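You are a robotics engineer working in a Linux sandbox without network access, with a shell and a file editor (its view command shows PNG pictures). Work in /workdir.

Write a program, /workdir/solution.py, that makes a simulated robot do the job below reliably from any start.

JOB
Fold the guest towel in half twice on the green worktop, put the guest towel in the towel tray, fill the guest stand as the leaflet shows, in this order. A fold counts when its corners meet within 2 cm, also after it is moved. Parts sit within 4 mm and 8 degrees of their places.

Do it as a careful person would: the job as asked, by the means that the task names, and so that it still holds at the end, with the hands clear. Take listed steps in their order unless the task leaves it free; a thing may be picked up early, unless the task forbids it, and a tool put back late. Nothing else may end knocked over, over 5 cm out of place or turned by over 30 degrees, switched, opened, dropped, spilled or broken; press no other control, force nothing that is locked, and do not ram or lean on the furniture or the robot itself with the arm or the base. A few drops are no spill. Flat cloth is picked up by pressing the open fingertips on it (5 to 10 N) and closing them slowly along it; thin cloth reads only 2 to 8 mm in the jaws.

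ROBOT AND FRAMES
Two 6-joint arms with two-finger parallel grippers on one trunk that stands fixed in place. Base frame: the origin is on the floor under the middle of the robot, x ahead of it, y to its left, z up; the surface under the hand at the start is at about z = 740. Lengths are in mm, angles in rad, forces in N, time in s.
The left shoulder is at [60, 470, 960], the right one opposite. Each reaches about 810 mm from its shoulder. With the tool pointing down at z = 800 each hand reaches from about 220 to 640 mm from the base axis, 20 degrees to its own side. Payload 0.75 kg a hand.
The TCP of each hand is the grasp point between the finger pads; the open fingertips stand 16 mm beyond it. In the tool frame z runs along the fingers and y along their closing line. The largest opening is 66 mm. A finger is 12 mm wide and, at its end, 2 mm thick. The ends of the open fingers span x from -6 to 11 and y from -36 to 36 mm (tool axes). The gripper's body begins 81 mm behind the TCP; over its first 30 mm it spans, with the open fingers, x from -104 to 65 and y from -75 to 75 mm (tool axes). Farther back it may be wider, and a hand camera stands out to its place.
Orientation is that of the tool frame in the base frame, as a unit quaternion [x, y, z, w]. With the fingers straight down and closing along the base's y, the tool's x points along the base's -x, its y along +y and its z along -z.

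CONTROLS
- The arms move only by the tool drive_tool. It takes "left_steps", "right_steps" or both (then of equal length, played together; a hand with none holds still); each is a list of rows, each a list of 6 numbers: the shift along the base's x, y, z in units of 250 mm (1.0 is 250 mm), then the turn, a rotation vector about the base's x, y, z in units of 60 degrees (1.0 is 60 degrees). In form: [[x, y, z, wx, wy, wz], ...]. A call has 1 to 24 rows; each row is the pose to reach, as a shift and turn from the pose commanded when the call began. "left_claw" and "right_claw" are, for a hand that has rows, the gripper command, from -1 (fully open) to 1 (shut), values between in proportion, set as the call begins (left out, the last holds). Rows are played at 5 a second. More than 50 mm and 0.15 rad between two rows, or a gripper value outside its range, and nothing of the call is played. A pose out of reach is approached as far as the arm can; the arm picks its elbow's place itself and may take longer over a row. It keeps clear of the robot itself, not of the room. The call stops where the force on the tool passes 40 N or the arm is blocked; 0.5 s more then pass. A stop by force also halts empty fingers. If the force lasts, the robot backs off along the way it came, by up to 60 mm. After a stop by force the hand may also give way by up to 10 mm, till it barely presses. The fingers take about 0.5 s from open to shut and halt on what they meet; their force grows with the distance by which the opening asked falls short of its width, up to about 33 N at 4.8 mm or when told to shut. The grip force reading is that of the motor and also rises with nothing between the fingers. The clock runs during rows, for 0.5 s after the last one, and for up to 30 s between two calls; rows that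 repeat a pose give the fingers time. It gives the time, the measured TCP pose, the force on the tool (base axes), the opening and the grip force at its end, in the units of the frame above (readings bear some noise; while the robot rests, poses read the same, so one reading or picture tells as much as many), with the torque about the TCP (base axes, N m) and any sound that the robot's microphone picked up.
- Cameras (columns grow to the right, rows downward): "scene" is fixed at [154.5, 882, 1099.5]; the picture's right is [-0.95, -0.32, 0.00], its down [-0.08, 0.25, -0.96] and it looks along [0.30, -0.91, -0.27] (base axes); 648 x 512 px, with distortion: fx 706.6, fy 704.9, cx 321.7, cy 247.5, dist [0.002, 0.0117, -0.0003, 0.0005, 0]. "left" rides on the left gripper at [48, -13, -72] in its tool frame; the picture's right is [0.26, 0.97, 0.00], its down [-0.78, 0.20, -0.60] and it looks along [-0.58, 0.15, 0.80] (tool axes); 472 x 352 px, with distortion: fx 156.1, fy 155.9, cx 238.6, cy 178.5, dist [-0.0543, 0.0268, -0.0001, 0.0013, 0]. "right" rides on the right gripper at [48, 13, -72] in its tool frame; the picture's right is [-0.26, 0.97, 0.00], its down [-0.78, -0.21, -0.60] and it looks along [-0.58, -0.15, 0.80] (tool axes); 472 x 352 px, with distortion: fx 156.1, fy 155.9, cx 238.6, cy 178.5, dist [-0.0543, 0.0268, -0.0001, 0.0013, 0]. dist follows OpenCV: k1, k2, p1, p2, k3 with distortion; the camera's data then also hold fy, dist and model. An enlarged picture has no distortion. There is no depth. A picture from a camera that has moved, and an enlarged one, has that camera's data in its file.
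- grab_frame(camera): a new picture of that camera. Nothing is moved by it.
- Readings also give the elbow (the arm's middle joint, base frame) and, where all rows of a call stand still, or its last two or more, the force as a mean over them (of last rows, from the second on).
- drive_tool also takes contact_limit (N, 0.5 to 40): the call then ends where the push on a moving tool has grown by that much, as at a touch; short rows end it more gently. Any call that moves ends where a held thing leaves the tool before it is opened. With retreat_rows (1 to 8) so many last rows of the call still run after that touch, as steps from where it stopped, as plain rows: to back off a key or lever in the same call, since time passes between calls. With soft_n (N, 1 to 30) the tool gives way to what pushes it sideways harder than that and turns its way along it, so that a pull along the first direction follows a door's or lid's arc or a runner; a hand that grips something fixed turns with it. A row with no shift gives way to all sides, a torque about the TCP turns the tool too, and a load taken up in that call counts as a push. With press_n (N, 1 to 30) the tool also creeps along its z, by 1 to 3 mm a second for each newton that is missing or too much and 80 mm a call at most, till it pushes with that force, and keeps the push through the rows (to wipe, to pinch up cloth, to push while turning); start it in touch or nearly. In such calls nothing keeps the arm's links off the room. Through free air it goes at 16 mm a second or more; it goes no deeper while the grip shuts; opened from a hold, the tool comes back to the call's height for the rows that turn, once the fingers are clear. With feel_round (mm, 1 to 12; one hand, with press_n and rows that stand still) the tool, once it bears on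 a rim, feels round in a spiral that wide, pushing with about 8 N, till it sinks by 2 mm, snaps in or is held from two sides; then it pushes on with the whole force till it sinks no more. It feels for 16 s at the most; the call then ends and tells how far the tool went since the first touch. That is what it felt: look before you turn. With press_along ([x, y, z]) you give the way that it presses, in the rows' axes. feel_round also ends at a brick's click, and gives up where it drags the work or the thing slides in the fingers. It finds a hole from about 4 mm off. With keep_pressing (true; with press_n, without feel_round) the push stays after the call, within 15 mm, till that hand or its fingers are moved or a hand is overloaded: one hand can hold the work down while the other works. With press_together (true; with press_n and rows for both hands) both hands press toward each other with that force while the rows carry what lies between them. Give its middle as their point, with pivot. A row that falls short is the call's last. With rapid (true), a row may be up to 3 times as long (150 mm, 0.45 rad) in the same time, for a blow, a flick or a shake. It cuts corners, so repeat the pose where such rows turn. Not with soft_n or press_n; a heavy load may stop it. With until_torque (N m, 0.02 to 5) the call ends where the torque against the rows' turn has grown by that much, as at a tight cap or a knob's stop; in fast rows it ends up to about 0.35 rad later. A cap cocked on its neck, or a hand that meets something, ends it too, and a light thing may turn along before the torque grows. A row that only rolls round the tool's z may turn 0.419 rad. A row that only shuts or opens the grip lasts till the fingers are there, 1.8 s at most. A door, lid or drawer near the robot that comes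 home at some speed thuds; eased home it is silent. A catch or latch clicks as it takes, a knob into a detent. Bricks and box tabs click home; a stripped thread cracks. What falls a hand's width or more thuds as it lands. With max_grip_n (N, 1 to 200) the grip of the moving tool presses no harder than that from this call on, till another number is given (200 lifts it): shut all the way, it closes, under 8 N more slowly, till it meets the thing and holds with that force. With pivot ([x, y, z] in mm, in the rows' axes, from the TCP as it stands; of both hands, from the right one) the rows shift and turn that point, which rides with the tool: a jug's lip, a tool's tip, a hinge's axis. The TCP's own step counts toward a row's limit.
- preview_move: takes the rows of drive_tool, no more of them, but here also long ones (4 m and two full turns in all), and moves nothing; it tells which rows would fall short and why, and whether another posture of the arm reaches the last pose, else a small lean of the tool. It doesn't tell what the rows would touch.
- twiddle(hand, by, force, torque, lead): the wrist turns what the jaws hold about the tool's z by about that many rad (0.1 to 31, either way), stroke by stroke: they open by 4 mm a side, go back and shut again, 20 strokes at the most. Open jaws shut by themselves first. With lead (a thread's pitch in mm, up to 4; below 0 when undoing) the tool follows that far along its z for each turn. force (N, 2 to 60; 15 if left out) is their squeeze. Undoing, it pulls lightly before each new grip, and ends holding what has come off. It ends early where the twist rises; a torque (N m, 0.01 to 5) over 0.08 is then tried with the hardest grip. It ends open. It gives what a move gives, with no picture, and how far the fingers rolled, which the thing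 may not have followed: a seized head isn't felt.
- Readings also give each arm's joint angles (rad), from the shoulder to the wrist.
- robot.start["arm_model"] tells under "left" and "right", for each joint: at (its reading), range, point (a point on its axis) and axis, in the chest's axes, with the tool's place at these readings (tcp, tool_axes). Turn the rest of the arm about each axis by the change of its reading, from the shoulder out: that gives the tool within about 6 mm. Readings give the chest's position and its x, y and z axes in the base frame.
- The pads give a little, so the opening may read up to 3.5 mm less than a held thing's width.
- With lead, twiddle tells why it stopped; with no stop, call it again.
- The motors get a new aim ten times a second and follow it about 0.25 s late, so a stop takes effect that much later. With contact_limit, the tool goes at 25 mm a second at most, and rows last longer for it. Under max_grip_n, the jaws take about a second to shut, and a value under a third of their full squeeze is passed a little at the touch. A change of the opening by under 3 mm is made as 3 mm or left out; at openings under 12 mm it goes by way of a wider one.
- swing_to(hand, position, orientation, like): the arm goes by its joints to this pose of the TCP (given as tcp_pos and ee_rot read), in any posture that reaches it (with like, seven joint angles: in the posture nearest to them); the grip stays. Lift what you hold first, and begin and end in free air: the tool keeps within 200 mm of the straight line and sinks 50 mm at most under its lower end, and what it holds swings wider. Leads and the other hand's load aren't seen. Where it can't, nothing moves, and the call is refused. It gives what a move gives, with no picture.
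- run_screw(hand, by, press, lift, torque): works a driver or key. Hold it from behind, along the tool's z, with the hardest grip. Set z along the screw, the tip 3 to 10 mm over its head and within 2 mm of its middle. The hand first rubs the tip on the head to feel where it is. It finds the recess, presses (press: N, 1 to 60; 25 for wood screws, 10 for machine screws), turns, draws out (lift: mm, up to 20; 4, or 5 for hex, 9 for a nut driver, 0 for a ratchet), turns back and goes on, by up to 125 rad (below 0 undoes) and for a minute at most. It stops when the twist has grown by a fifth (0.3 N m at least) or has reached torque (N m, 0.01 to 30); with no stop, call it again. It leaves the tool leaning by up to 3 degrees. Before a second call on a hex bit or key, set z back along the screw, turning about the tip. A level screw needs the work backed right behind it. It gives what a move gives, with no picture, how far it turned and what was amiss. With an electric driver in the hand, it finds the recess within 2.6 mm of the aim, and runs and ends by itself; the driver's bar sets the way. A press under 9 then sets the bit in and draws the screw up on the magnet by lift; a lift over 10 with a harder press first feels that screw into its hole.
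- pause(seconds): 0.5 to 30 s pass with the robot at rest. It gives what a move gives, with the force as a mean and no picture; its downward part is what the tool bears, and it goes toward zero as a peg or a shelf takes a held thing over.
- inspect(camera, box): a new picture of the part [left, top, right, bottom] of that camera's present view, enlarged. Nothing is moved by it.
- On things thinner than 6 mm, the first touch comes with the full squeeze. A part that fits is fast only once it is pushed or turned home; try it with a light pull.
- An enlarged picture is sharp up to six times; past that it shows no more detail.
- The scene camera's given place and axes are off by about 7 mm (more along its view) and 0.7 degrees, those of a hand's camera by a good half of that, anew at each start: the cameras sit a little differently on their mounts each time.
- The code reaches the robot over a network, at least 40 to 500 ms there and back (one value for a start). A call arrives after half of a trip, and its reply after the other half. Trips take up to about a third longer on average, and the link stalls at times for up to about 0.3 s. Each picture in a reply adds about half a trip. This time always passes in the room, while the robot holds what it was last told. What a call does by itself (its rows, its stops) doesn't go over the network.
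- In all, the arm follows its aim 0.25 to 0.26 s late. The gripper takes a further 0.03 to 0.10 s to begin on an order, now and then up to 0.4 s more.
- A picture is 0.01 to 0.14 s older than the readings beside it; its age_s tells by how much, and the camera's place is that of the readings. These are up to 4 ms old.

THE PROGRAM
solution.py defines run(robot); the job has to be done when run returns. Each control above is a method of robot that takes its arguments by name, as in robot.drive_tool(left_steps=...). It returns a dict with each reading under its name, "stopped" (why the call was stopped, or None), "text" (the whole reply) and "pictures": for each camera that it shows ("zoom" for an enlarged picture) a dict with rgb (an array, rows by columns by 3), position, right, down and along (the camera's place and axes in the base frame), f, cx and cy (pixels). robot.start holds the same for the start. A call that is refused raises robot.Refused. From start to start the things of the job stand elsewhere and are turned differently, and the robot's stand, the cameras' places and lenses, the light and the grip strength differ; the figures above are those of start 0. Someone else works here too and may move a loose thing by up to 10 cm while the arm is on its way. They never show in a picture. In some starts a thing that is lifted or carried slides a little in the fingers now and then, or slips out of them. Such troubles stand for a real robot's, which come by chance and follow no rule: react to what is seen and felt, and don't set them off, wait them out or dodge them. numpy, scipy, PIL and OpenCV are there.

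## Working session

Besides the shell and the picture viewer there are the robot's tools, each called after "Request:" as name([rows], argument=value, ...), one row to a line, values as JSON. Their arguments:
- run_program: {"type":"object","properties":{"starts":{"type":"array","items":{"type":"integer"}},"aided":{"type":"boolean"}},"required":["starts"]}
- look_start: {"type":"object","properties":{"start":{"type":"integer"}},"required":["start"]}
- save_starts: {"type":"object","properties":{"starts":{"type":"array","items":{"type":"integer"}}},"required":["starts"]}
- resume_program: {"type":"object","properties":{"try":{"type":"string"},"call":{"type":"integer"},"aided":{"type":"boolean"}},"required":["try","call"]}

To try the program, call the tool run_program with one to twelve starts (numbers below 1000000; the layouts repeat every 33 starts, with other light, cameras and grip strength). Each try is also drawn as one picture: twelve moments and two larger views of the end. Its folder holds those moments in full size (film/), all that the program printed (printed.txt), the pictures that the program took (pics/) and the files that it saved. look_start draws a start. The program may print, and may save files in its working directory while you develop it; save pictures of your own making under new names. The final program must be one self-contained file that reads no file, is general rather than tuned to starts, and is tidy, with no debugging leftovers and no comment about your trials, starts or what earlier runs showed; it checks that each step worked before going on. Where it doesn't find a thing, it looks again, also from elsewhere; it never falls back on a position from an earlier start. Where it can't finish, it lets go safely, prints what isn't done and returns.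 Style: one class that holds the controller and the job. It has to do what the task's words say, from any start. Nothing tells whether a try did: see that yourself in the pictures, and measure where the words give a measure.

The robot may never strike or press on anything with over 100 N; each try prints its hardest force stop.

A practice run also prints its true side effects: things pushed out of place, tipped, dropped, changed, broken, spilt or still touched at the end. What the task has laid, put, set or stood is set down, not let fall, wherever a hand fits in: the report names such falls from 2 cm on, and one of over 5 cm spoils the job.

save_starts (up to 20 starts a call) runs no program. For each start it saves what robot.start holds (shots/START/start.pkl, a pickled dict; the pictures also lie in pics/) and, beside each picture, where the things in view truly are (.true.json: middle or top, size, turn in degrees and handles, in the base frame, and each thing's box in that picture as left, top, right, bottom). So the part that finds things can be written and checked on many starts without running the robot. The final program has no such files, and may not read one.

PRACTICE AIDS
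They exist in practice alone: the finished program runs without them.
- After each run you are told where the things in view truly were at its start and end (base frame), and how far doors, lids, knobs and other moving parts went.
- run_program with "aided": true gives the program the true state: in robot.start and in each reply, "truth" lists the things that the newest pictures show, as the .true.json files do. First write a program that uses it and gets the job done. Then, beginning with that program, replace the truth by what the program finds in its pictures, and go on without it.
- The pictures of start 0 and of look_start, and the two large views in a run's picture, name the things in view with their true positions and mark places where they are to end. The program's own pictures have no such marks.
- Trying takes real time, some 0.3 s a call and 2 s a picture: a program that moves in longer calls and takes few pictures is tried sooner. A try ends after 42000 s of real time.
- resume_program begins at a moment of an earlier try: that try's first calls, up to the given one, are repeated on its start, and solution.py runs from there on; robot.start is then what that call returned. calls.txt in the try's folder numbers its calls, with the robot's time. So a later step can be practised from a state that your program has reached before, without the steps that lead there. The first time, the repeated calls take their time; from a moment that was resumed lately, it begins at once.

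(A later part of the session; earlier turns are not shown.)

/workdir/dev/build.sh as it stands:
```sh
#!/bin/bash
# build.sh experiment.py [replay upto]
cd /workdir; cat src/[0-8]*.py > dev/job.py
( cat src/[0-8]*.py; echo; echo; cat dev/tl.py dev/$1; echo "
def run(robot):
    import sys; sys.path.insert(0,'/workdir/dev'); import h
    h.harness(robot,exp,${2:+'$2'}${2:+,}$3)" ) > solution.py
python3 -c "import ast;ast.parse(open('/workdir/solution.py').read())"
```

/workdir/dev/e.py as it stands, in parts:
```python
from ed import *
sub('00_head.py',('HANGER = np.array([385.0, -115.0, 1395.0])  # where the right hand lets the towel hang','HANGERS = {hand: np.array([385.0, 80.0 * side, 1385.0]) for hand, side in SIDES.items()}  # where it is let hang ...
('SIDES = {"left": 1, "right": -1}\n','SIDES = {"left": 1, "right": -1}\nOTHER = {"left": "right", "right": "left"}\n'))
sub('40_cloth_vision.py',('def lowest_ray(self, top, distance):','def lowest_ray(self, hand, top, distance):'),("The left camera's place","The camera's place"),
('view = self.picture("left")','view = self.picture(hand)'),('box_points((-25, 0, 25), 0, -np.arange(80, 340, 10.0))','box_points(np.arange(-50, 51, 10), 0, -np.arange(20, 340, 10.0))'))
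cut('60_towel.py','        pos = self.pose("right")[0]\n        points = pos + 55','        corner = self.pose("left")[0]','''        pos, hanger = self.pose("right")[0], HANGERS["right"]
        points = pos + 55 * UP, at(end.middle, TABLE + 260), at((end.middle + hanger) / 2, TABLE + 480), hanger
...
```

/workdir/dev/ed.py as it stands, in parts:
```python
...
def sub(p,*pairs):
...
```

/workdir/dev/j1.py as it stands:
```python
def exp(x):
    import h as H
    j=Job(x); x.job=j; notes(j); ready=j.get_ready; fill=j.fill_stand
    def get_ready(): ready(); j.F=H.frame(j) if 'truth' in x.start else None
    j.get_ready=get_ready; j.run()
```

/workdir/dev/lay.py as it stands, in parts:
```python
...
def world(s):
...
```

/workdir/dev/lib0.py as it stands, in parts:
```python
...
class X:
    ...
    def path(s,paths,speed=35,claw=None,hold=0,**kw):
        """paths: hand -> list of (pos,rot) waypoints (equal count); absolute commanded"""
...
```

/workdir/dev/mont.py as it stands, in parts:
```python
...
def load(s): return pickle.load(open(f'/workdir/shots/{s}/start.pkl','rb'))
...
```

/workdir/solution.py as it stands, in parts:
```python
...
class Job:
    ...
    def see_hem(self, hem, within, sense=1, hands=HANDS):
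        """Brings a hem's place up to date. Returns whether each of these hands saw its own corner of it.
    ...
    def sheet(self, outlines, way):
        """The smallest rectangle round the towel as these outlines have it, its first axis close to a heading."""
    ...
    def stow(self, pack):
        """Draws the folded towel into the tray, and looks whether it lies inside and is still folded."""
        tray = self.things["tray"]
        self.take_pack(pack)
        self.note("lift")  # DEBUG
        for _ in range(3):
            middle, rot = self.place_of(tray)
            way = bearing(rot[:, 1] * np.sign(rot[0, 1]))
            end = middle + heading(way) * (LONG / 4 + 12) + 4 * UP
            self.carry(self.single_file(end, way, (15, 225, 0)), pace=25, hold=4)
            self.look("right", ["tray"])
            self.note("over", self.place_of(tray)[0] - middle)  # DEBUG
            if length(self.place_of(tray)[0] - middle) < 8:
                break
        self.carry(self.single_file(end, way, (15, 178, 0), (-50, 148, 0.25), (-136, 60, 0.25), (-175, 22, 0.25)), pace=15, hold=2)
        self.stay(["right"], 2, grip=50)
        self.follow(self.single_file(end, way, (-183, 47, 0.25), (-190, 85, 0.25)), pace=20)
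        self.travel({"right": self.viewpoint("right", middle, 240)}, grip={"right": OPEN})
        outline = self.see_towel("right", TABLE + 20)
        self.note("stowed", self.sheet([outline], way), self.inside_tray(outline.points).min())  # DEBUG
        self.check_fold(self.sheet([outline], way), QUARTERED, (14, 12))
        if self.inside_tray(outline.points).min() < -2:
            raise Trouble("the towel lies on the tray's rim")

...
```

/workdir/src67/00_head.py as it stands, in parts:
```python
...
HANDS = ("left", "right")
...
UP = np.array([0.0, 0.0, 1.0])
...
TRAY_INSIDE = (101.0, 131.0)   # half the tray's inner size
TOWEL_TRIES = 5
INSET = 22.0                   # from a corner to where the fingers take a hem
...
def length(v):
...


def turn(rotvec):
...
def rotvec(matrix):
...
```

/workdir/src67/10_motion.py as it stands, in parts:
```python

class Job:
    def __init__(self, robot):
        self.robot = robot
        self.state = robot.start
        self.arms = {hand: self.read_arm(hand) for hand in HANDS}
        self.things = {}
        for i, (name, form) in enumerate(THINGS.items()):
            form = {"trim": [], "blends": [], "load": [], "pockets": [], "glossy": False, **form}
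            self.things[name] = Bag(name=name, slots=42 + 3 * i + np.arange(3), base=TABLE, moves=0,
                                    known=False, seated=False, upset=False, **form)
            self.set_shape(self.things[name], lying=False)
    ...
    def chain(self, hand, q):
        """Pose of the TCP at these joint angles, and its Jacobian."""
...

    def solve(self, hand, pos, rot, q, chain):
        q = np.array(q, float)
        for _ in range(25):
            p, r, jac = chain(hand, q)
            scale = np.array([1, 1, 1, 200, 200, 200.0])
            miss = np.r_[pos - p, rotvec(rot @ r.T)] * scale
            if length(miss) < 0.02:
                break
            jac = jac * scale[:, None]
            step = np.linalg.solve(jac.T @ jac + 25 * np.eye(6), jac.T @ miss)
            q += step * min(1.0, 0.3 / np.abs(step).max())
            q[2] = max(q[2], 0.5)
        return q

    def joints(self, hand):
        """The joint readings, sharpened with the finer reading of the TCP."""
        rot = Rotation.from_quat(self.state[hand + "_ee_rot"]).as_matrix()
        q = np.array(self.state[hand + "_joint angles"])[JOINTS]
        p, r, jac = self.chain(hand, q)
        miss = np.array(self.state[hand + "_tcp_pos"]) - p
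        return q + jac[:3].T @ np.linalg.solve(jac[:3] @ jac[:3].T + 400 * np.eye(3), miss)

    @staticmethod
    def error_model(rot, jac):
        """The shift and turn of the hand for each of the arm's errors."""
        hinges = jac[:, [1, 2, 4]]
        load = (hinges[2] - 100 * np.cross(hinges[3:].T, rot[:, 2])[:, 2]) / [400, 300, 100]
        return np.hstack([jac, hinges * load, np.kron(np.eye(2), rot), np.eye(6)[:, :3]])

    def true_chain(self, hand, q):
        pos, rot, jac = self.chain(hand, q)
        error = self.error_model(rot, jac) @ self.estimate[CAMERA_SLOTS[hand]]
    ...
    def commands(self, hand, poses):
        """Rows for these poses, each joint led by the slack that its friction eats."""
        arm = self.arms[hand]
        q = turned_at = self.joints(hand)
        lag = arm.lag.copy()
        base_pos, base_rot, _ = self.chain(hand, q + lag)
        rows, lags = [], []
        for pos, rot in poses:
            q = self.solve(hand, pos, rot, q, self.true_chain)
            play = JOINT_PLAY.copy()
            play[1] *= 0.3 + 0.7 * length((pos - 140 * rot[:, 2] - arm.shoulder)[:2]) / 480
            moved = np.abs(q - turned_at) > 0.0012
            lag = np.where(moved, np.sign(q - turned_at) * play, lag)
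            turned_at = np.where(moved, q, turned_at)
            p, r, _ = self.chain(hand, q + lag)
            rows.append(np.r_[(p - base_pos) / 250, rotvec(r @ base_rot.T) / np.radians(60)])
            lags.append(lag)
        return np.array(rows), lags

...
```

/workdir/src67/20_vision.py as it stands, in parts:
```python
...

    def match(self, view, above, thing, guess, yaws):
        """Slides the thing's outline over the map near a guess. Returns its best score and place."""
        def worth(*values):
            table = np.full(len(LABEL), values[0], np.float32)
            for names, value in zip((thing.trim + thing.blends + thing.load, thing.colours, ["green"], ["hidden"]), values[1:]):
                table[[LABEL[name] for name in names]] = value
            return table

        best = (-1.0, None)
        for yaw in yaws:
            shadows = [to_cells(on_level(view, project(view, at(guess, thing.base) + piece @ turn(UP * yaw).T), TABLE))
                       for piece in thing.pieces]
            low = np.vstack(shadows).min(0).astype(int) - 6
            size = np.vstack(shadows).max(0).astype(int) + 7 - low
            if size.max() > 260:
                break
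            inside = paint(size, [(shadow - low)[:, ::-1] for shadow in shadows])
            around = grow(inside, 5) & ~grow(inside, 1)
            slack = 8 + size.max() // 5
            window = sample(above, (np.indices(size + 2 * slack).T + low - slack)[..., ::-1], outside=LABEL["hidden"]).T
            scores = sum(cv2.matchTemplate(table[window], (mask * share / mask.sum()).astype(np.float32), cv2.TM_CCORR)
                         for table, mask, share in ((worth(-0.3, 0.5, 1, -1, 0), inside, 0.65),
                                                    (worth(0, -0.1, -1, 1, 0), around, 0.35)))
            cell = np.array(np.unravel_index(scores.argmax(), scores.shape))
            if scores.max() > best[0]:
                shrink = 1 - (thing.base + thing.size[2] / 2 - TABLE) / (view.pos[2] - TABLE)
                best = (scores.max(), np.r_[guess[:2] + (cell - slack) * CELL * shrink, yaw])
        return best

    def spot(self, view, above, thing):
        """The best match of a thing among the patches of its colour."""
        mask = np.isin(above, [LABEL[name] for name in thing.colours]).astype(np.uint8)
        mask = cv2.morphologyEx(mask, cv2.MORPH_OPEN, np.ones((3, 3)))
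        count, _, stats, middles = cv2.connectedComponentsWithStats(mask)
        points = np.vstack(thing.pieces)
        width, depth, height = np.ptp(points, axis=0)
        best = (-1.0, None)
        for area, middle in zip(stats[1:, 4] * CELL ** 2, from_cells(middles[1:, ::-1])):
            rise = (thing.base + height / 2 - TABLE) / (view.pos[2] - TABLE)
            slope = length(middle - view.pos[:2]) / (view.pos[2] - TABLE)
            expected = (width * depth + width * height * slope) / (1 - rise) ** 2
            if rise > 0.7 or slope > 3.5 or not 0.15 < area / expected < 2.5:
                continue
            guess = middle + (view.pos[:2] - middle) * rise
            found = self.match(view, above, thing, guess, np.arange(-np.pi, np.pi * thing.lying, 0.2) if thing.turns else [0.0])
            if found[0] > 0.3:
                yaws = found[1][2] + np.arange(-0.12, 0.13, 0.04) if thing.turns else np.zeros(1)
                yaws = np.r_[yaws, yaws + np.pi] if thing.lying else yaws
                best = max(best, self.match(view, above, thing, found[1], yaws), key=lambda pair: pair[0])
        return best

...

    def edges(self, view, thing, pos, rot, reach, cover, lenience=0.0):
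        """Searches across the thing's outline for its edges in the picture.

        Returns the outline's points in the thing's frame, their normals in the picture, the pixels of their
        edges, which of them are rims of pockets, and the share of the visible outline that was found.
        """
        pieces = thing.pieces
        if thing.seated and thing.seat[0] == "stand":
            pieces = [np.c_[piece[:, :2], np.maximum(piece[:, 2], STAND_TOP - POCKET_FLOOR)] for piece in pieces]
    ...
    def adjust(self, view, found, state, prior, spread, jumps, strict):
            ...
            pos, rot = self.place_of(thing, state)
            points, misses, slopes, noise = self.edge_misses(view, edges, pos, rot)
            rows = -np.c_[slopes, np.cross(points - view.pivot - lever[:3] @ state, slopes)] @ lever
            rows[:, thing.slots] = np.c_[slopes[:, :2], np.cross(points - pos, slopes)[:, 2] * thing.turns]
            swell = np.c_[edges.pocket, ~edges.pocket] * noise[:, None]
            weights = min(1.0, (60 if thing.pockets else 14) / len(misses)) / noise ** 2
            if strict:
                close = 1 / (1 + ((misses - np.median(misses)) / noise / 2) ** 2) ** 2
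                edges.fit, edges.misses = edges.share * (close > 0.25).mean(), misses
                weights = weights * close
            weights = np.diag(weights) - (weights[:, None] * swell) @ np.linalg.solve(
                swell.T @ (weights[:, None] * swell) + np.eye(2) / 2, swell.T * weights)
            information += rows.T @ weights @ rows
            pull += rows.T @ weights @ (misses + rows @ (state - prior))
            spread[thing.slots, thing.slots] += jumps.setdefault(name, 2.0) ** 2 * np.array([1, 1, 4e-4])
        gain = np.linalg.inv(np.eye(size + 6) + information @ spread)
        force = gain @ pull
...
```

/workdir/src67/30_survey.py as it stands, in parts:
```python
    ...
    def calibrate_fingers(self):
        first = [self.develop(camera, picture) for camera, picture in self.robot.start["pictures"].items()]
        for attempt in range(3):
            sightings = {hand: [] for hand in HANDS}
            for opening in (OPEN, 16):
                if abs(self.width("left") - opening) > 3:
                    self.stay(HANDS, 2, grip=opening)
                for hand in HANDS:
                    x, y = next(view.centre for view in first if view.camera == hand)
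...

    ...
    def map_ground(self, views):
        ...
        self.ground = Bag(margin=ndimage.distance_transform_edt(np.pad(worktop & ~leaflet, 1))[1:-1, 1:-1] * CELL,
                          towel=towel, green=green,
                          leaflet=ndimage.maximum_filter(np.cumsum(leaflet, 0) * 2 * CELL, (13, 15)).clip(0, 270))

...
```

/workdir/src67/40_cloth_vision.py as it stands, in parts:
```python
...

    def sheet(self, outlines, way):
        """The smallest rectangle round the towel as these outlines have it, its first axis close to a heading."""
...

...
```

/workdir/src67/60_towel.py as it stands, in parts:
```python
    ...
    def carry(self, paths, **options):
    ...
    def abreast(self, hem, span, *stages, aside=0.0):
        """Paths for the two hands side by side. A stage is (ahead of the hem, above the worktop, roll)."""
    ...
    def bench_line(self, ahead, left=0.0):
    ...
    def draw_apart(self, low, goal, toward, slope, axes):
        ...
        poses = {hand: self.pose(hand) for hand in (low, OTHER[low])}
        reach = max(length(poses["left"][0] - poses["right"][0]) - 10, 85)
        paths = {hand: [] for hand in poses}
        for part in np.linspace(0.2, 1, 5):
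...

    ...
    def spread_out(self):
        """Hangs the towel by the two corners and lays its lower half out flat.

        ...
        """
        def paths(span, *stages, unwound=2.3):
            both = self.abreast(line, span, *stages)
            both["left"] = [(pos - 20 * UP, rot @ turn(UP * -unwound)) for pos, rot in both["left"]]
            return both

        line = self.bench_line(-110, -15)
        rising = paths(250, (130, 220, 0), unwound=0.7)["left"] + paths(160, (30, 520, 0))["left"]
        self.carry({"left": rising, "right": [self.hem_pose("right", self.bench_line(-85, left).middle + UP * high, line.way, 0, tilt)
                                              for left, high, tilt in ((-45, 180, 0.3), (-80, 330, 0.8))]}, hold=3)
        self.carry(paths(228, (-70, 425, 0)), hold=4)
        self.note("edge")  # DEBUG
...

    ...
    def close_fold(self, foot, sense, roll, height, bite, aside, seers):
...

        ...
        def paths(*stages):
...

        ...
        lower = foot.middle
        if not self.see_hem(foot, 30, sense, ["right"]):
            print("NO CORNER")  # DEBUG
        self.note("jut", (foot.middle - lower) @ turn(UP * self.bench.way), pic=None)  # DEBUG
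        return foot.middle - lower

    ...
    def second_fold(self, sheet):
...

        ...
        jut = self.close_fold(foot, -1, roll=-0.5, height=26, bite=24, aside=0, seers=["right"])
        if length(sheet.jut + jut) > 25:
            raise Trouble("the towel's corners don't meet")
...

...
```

```bash
cd /workdir/dev; python3 - <<'E'
from ed import *
sub('10_motion.py',("""            q = self.solve(hand, pos, rot, q, self.true_chain)
""","""            q = self.solve(hand, pos, rot, q, self.true_chain)
            q[5] = np.clip(q[5], *0.97 * arm.limits[5])
"""),("""        rot = Rotation.from_quat(self.state[hand + "_ee_rot"]).as_matrix()
""",""),("        p, r, jac = self.chain(hand, q)\n        miss = np.array(self.state[hand + \"_tcp_pos\"]) - p\n","        pos, _, jac = self.chain(hand, q)\n        miss = np.array(self.state[hand + \"_tcp_pos\"]) - pos\n"))
sub('60_towel.py',("""        reach = max(length(poses["left"][0] - poses["right"][0]) - 10, 85)
""","""        slack = 10 + 2 * max(sum(map(self.width, HANDS)) - 9, 0)
        reach = max(length(poses["left"][0] - poses["right"][0]) - slack, 85)
"""),
("""        def paths(span, *stages, unwound=2.3):
            both = self.abreast(line, span, *stages)
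""","""        def paths(span, *stages, unwound=2.3, aside=0.0):
            both = self.abreast(line, span, *stages, aside=aside)
"""),
("""        rising = paths(250, (130, 220, 0), unwound=0.7)["left"] + paths(160, (30, 520, 0))["left"]
""","""        nearer = max(length((self.bench_line(-80, 65).middle - self.arms["left"].shoulder)[:2]) - 625, 0)
        rising = paths(250, (130, 220, 0), unwound=0.7)["left"] + paths(160, (30, 520, 0), aside=nearer)["left"]
"""),
("(-80, 330, 0.8))]}, hold=3)","(nearer - 80, 330, 0.8))]}, hold=3)"),
("self.carry(paths(228, (-70, 425, 0)), hold=4)","self.carry(paths(228, (-70, 425, 0), aside=nearer / 2), hold=4)"),
("""        if not self.see_hem(foot, 30, sense, ["right"]):
            print("NO CORNER")  # DEBUG
""","""        self.see_hem(foot, 30, sense, ["right"])
"""),
("if length(sheet.jut + jut) > 25:","if length(jut) > 6.5 or length(sheet.jut + jut) > 10.5:"))
sub('00_head.py',("TOWEL_TRIES = 5","TOWEL_TRIES = 10"))
sub('30_survey.py',("""                          towel=towel, green=green,
                          leaflet=""","""                          towel=towel, leaflet="""))
sub('20_vision.py',("edges.fit, edges.misses = edges.share * (close > 0.25).mean(), misses","edges.fit = edges.share * (close > 0.25).mean()"))
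E
cd /workdir/dev; head -c 200 ../src/10_motion.py | od -c | head -2; tail -c 30 ../src/00_head.py | od -c; ./final.sh; python3 - <<'E'
import ast,re,collections
s=open('/workdir/solution.py').read(); t=ast.parse(s)
names=collections.Counter(re.findall(r'\w+',s))
for n in ast.walk(t):
    if isinstance(n,ast.FunctionDef):
        if names[n.name]<2: print('unused def',n.name)
        st={x.id for x in ast.walk(n) if isinstance(x,ast.Name) and isinstance(x.ctx,ast.Store)}|{a.arg for a in n.args.args}
        ld={x.id for x in ast.walk(n) if isinstance(x,ast.Name) and isinstance(x.ctx,ast.Load)}
        u=st-ld-{'_'}
        if u: print(n.name,u)
for n in t.body:
    if isinstance(n,ast.Assign):
        for x in ast.walk(n.targets[0]):
            if isinstance(x,ast.Name) and names[x.id]<2: print('unused',x.id)
print(len(s.splitlines()),max(map(len,s.splitlines())),sum(len(l)>120 for l in s.splitlines()))
E
cat > /tmp/bw2.py <<'E'
import sys; sys.path.insert(0,'/workdir/dev')
import lay, numpy as np, pickle
S=lay.S; UP=S.UP; turn=S.turn
B=pickle.load(open('/tmp/B.pkl','rb'))
for s,b in B.items():
    j=lay.world(s); j.bench=b; P={'left':[],'right':[]}
    def rec(p,**k):
        for h in p: P[h]+=p[h]
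    j.carry=j.follow=rec; j.stay=lambda *a,**k:0; j.spread_out()
    for h,q in (('left',[0.9,0.5,1.0,0.3,1.0,1.0]),('right',[.4,.6,1,.5,1.4,-1.5])):
      out=[]; prev=None
      for pos,rot in P[h][:7]:
        if prev:
            sp=S.rotvec(rot@prev[1].T)
            for k in np.linspace(0.1,1,10): q=j.solve(h,prev[0]+(pos-prev[0])*k,turn(sp*k)@prev[1],q,j.chain)
        else: q=j.solve(h,pos,rot,q,j.chain)
        prev=pos,rot; out.append('%.2f(%.1f)'%(q[5],q[4]))
      print(s,h[0],*out)
E
python3 /tmp/bw2.py
```

```text
0000000  \n  \n   c   l   a   s   s       J   o   b   :  \n            
0000020       d   e   f       _   _   i   n   i   t   _   _   (   s   e
0000000   .   i   t   e   m   s   (   )       i   f       "   s   e   a
0000020   t   "       i   n       f   o   r   m   ]  \n  \n  \n
0000036
unused def __init__
solve {'self'}
match {'self'}
spot {'count'}
edges {'self'}
calibrate_fingers {'attempt'}
sheet {'self'}
2027 134 41
2 l 0.51(1.2) 2.33(0.6) 2.54(1.0) 2.54(1.1) 2.33(1.3) 2.17(1.4) 1.95(1.1)
2 r -1.64(1.4) -1.62(1.9) -1.68(2.0) -1.64(2.1) -1.73(1.7) -1.83(1.3) -2.08(0.8)
3 l 0.70(1.2) 2.59(0.5) 2.74(0.9) 2.74(0.9) 2.51(1.1) 2.34(1.3) 2.13(1.1)
3 r -1.74(1.3) -1.82(1.8) -1.75(2.0) -1.79(2.0) -1.73(1.9) -1.73(1.8) -1.85(1.3)
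6 l 0.41(1.1) 2.21(0.7) 2.45(1.2) 2.44(1.3) 2.24(1.4) 2.08(1.4) 1.85(1.1)
6 r -1.45(1.1) -1.69(1.5) -1.41(1.9) -1.44(1.8) -1.47(1.8) -1.48(1.8) -1.57(1.5)
9 l 0.41(1.0) 2.28(1.0) 2.51(1.5) 2.50(1.6) 2.29(1.5) 2.09(1.3) 1.81(1.0)
9 r -1.47(1.5) -1.54(1.7) -1.50(1.9) -1.46(2.0) -1.60(1.6) -1.71(1.3) -2.09(0.7)
0 l 0.88(1.2) 2.88(0.5) 3.01(0.6) 3.07(0.5) 2.73(0.8) 2.53(1.0) 2.32(1.2)
0 r -1.95(1.3) -1.89(1.8) -1.94(2.1) -2.04(2.1) -1.92(2.0) -1.91(1.8) -2.01(1.3)
1 l 0.97(1.3) 3.06(0.5) 3.18(0.6) 3.24(0.5) 2.84(0.9) 2.63(1.1) 2.42(1.1)
1 r -2.00(1.4) -1.89(1.9) -1.99(2.2) -2.08(2.1) -2.00(2.0) -2.03(1.6) -2.11(1.2)
10 l 0.99(1.3) 3.08(0.5) 3.20(0.6) 3.21(0.5) 2.84(0.9) 2.64(1.2) 2.44(1.1)
10 r -2.02(1.6) -2.02(1.9) -2.16(1.8) -2.21(1.9) -2.19(1.6) -2.22(1.2) -2.45(0.7)
19 l 0.88(1.2) 2.88(0.5) 3.01(0.6) 3.07(0.5) 2.73(0.8) 2.53(1.0) 2.32(1.2)
19 r -1.95(1.3) -1.89(1.8) -1.94(2.1) -2.04(2.1) -1.92(2.0) -1.91(1.8) -2.01(1.3)
21 l 1.02(1.2) 3.09(0.5) 3.19(0.6) 3.18(0.6) 2.85(1.0) 2.65(1.2) 2.45(1.1)
21 r -2.01(1.5) -2.00(1.9) -2.12(1.9) -2.17(1.9) -2.14(1.6) -2.17(1.3) -2.38(0.8)
22 l 0.94(1.1) 2.85(0.6) 2.98(0.9) 2.97(1.0) 2.72(1.3) 2.55(1.4) 2.34(0.9)
22 r -1.86(1.6) -2.19(1.7) -2.08(1.7) -2.06(1.8) -2.08(1.4) -2.16(1.1) -2.65(0.5)
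28 l 1.07(1.2) 3.16(0.5) 3.27(0.6) 3.30(0.5) 2.91(1.0) 2.70(1.2) 2.52(1.0)
28 r -2.03(1.5) -1.82(2.1) -2.10(2.0) -2.14(2.1) -2.11(1.8) -2.13(1.4) -2.23(1.0)
32 l 0.84(1.2) 2.79(0.5) 2.92(0.8) 2.90(0.8) 2.66(1.1) 2.48(1.3) 2.27(1.1)
32 r -1.88(1.5) -1.90(1.9) -1.99(1.9) -1.99(2.0) -2.02(1.6) -2.06(1.3) -2.31(0.8)
```

```bash
cd /workdir/dev; python3 - <<'E'
from ed import *
sub('10_motion.py',("    def solve(self, hand, pos","    @staticmethod\n    def solve(hand, pos"),("\n\nclass Job:","class Job:"))
sub('20_vision.py',("    def match(self, view","    @staticmethod\n    def match(view"),("    def edges(self, view","    @staticmethod\n    def edges(view"),("count, _, stats, middles","_, _, stats, middles"))
sub('30_survey.py',("for attempt in range(3):","for _ in range(3):"))
sub('40_cloth_vision.py',("    def sheet(self, outlines","    @staticmethod\n    def sheet(outlines"))
E
./final.sh; sed -n 210,224p ../solution.py; cp ../solution.py fin68.py
```

```text
                       seat=("stand", 72, -27, POCKET_FLOOR), pinch=(31, 9)),
    "tumbler cover": dict(colours=["teal"], pieces=[solid(0.3, 13.7, 28.1, top_radius=28.3)],
                          seat=("tumbler", 0, 0, 62.0), pinch=(9, 4.5)),
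    "pot lid": dict(colours=["dark"], trim=["pale"], pieces=[solid(0, 13.7, 23.8)],
                    seat=("cotton pot", 0, 0, 32.0), pinch=(9, 4.5)),
}
PARTS = [name for name, form in THINGS.items() if "seat" in form]


class Job:
    def __init__(self, robot):
        self.robot = robot
        self.state = robot.start
        self.arms = {hand: self.read_arm(hand) for hand in HANDS}
        self.things = {}
```

Request:
run_program(starts=[120,132])

```text
start 120: the program ran to its end; ended at 736 s after 480 calls; force stops 0; side effects: none; picture: runs/068_start120/film.png
truly, at the start (base frame, mm): guest towel middle [515.0, -156.0, 763.0], its own corners [[428.0, -161.0, 743.0], [521.0, -217.0, 743.0], [655.0, -197.0, 743.0], [439.0, -146.0, 794.0]], 23% lying open; towel tray top [535.0, -451.0, 744.0], turned -95.0 degrees; cotton pot middle [395.0, 297.0, 761.0], turned 123.0 degrees; guest tumbler middle [475.0, 426.0, 776.0], turned -58.0 degrees; wrapped guest soap middle [372.0, -82.0, 754.0], turned 73.0 degrees; blue miniature middle [517.0, 60.0, 777.0], turned -42.0 degrees; yellow miniature middle [262.0, 292.0, 777.0], turned 66.0 degrees; red miniature middle [457.0, 32.0, 777.0], turned 169.0 degrees; purple miniature middle [333.0, 371.0, 777.0], turned -130.0 degrees; pot lid middle [348.0, 123.0, 747.0], turned -101.0 degrees; tumbler cover middle [334.0, 5.0, 747.0], turned -52.0 degrees; guest stand middle [539.0, 215.0, 751.0], turned -84.0 degrees
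truly, at the end (base frame, mm): guest towel middle [538.0, -448.0, 756.0], its own corners [[431.0, -489.0, 766.0], [439.0, -495.0, 747.0], [439.0, -504.0, 753.0], [428.0, -500.0, 757.0]], 27% lying open; green worktop top [636.0, -122.0, 740.0], turned -84.0 degrees; towel tray top [535.0, -451.0, 744.0], turned -95.0 degrees; cotton pot middle [521.0, 139.0, 769.0], turned 103.0 degrees; guest tumbler middle [505.0, 278.0, 784.0], turned -75.0 degrees; wrapped guest soap middle [514.0, 207.0, 762.0], turned 96.0 degrees; blue miniature middle [571.0, 296.0, 785.0], turned -65.0 degrees; yellow miniature middle [576.0, 244.0, 785.0], turned -152.0 degrees; red miniature middle [582.0, 193.0, 785.0], turned 97.0 degrees; purple miniature middle [587.0, 140.0, 785.0], turned -143.0 degrees; pot lid middle [521.0, 139.0, 787.0], turned -52.0 degrees; tumbler cover middle [506.0, 277.0, 817.0], turned -78.0 degrees; towel tray middle [535.0, -451.0, 752.0], turned -95.0 degrees; guest stand middle [540.0, 214.0, 751.0], turned -84.0 degrees
Trying again: the tumbler cover has been moved
The job is done.

start 132: the program ran to its end; ended at 816 s after 498 calls; force stops 0; side effects: none; picture: runs/068_start132/film.png
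truly, at the start (base frame, mm): guest towel middle [406.0, -287.0, 763.0], its own corners [[317.0, -277.0, 743.0], [398.0, -348.0, 743.0], [534.0, -352.0, 743.0], [334.0, -262.0, 794.0]], 23% lying open; green worktop top [523.0, -185.0, 740.0], turned -95.0 degrees; towel tray top [449.0, -515.0, 744.0], turned -78.0 degrees; cotton pot middle [439.0, 362.0, 761.0], turned 60.0 degrees; guest tumbler middle [310.0, 209.0, 776.0], turned -147.0 degrees; wrapped guest soap middle [461.0, 6.0, 754.0], turned -21.0 degrees; blue miniature middle [390.0, 217.0, 777.0], turned 98.0 degrees; yellow miniature middle [547.0, 297.0, 777.0], turned 77.0 degrees; red miniature middle [405.0, -116.0, 777.0], turned 121.0 degrees; purple miniature middle [345.0, -40.0, 777.0], turned -80.0 degrees; pot lid middle [336.0, 31.0, 747.0], turned -104.0 degrees; tumbler cover middle [291.0, -111.0, 747.0], turned -107.0 degrees; guest stand middle [492.0, 164.0, 751.0], turned -95.0 degrees
truly, at the end (base frame, mm): guest towel middle [441.0, -509.0, 756.0], its own corners [[362.0, -584.0, 766.0], [357.0, -588.0, 747.0], [358.0, -596.0, 752.0], [362.0, -597.0, 758.0]], 27% lying open; green worktop top [523.0, -185.0, 740.0], turned -95.0 degrees; towel tray top [449.0, -515.0, 744.0], turned -78.0 degrees; cotton pot middle [462.0, 91.0, 769.0], turned 11.0 degrees; guest tumbler middle [476.0, 231.0, 784.0], turned -132.0 degrees; wrapped guest soap middle [468.0, 159.0, 762.0], turned -95.0 degrees; blue miniature middle [542.0, 235.0, 785.0], turned 111.0 degrees; yellow miniature middle [537.0, 183.0, 785.0], turned -179.0 degrees; red miniature middle [532.0, 132.0, 785.0], turned -101.0 degrees; purple miniature middle [527.0, 79.0, 785.0], turned -70.0 degrees; pot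 lid middle [462.0, 91.0, 787.0], turned 158.0 degrees; tumbler cover middle [477.0, 231.0, 817.0], turned -70.0 degrees; towel tray middle [449.0, -515.0, 752.0], turned -78.0 degrees; guest stand middle [495.0, 161.0, 751.0], turned -95.0 degrees
The job is done.
```

View /workdir/runs/068_start120/film.png

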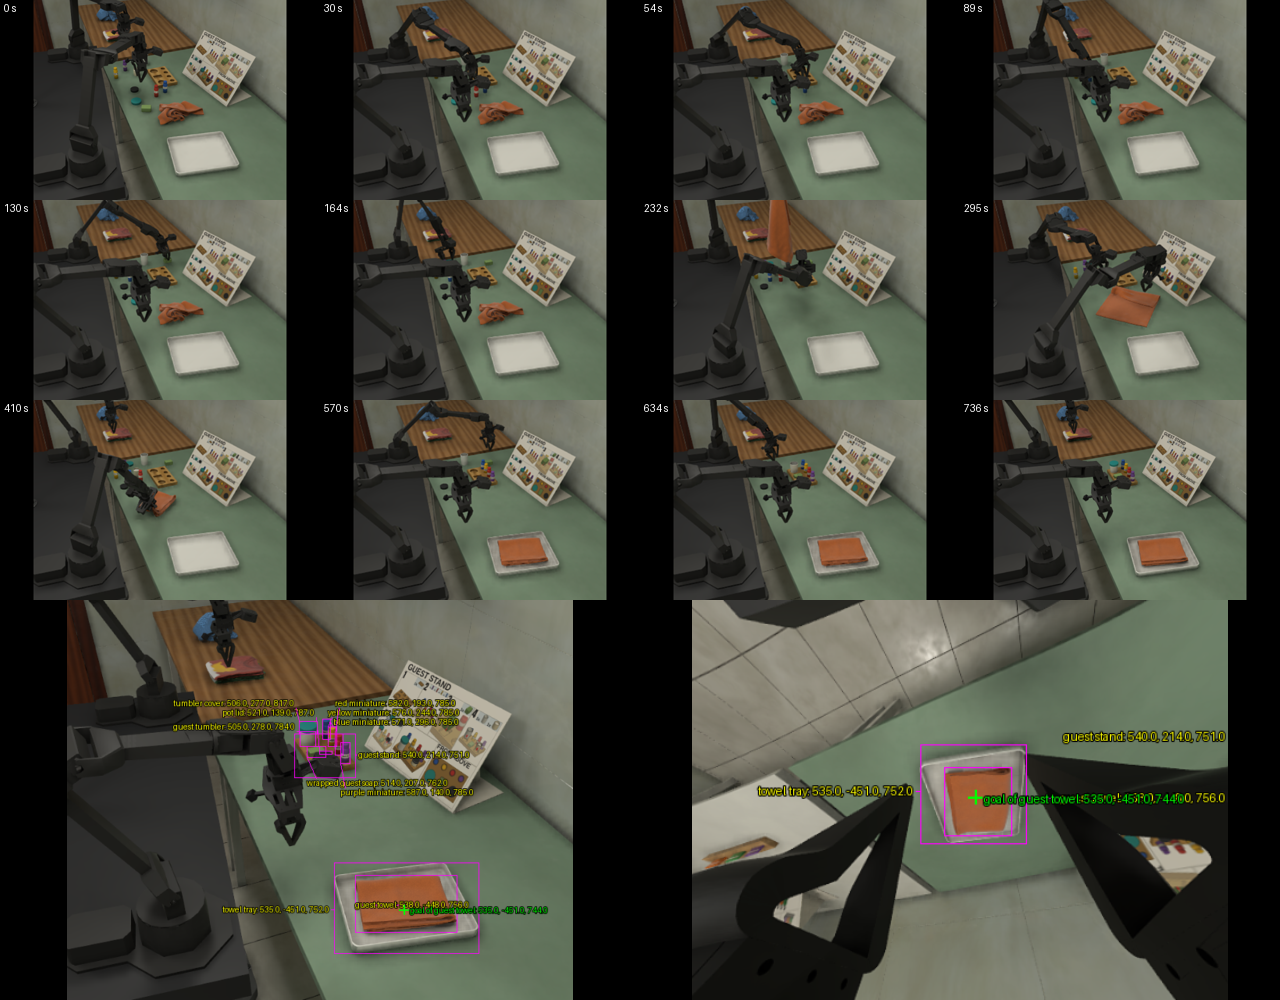

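```bash
cd /workdir/runs/068_start120; ls . film | head -40; head -5 calls.txt | cut -c1-300; df -h /workdir | tail -1
```

```text
.:
calls.txt
film
film.png
pics
printed.txt
solution.py

film:
00_0s.png
01_30s.png
02_54s.png
03_89s.png
04_130s.png
05_164s.png
06_232s.png
07_295s.png
08_410s.png
09_570s.png
10_634s.png
11_736s.png
1 0.6 s inspect
2 0.9 s inspect
3 2.5 s drive_tool
4 2.7 s inspect
5 3.0 s inspect
/dev/vda        252G   12G   70G  15% /
```

```bash
cd /workdir; ls shots | wc -l; ls shots/5 shots/5/pics; python3 - <<'E'
import json,glob,cv2,numpy as np
ims=[]
for s in range(33):
    f=glob.glob(f'shots/{s}/pics/*scene.png')[0]; t=json.load(open(f.replace('.png','.true.json')))
    t=t if isinstance(t,list) else t.get('things',t)
    im=cv2.imread(f); b=[x['box'] for x in t if 'leaflet' in x['name']]
    if b: l,u,r,d=map(int,b[0]); c=im[max(u,0):d,max(l,0):r]
    else: c=im[200:512,0:200]
    c=cv2.resize(c,(140,190),interpolation=cv2.INTER_CUBIC); cv2.putText(c,str(s),(2,14),0,.5,(0,0,255),1); ims.append(c)
cv2.imwrite('view/a.png',np.vstack([np.hstack(ims[i:i+11]) for i in (0,11,22)]))
E
```

```text
33
shots/5:
pics
start.pkl

shots/5/pics:
000_left.json
000_left.png
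000_left.true.json
000_right.json
000_right.png
000_right.true.json
000_scene.json
000_scene.png
000_scene.true.json
```

View /workdir/view/a.png

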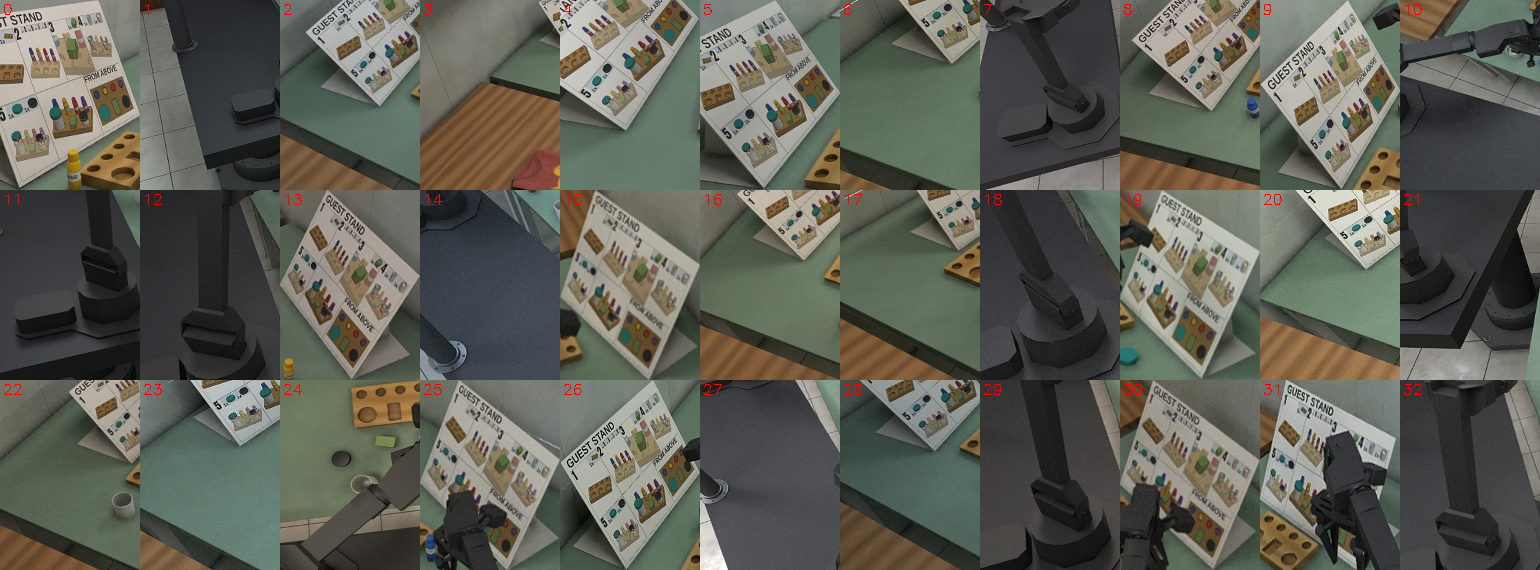

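```bash
cd /workdir/dev; sed -i 's/        if pic:$/        if pic and V.get("pics",1):/' tl.py; sed 's/notes(j)/notes(j,dict(pics=0))/' j1.py > f1.py; ./build.sh f1.py; cp ../solution.py sol69.py
```

```text
(no output)
```

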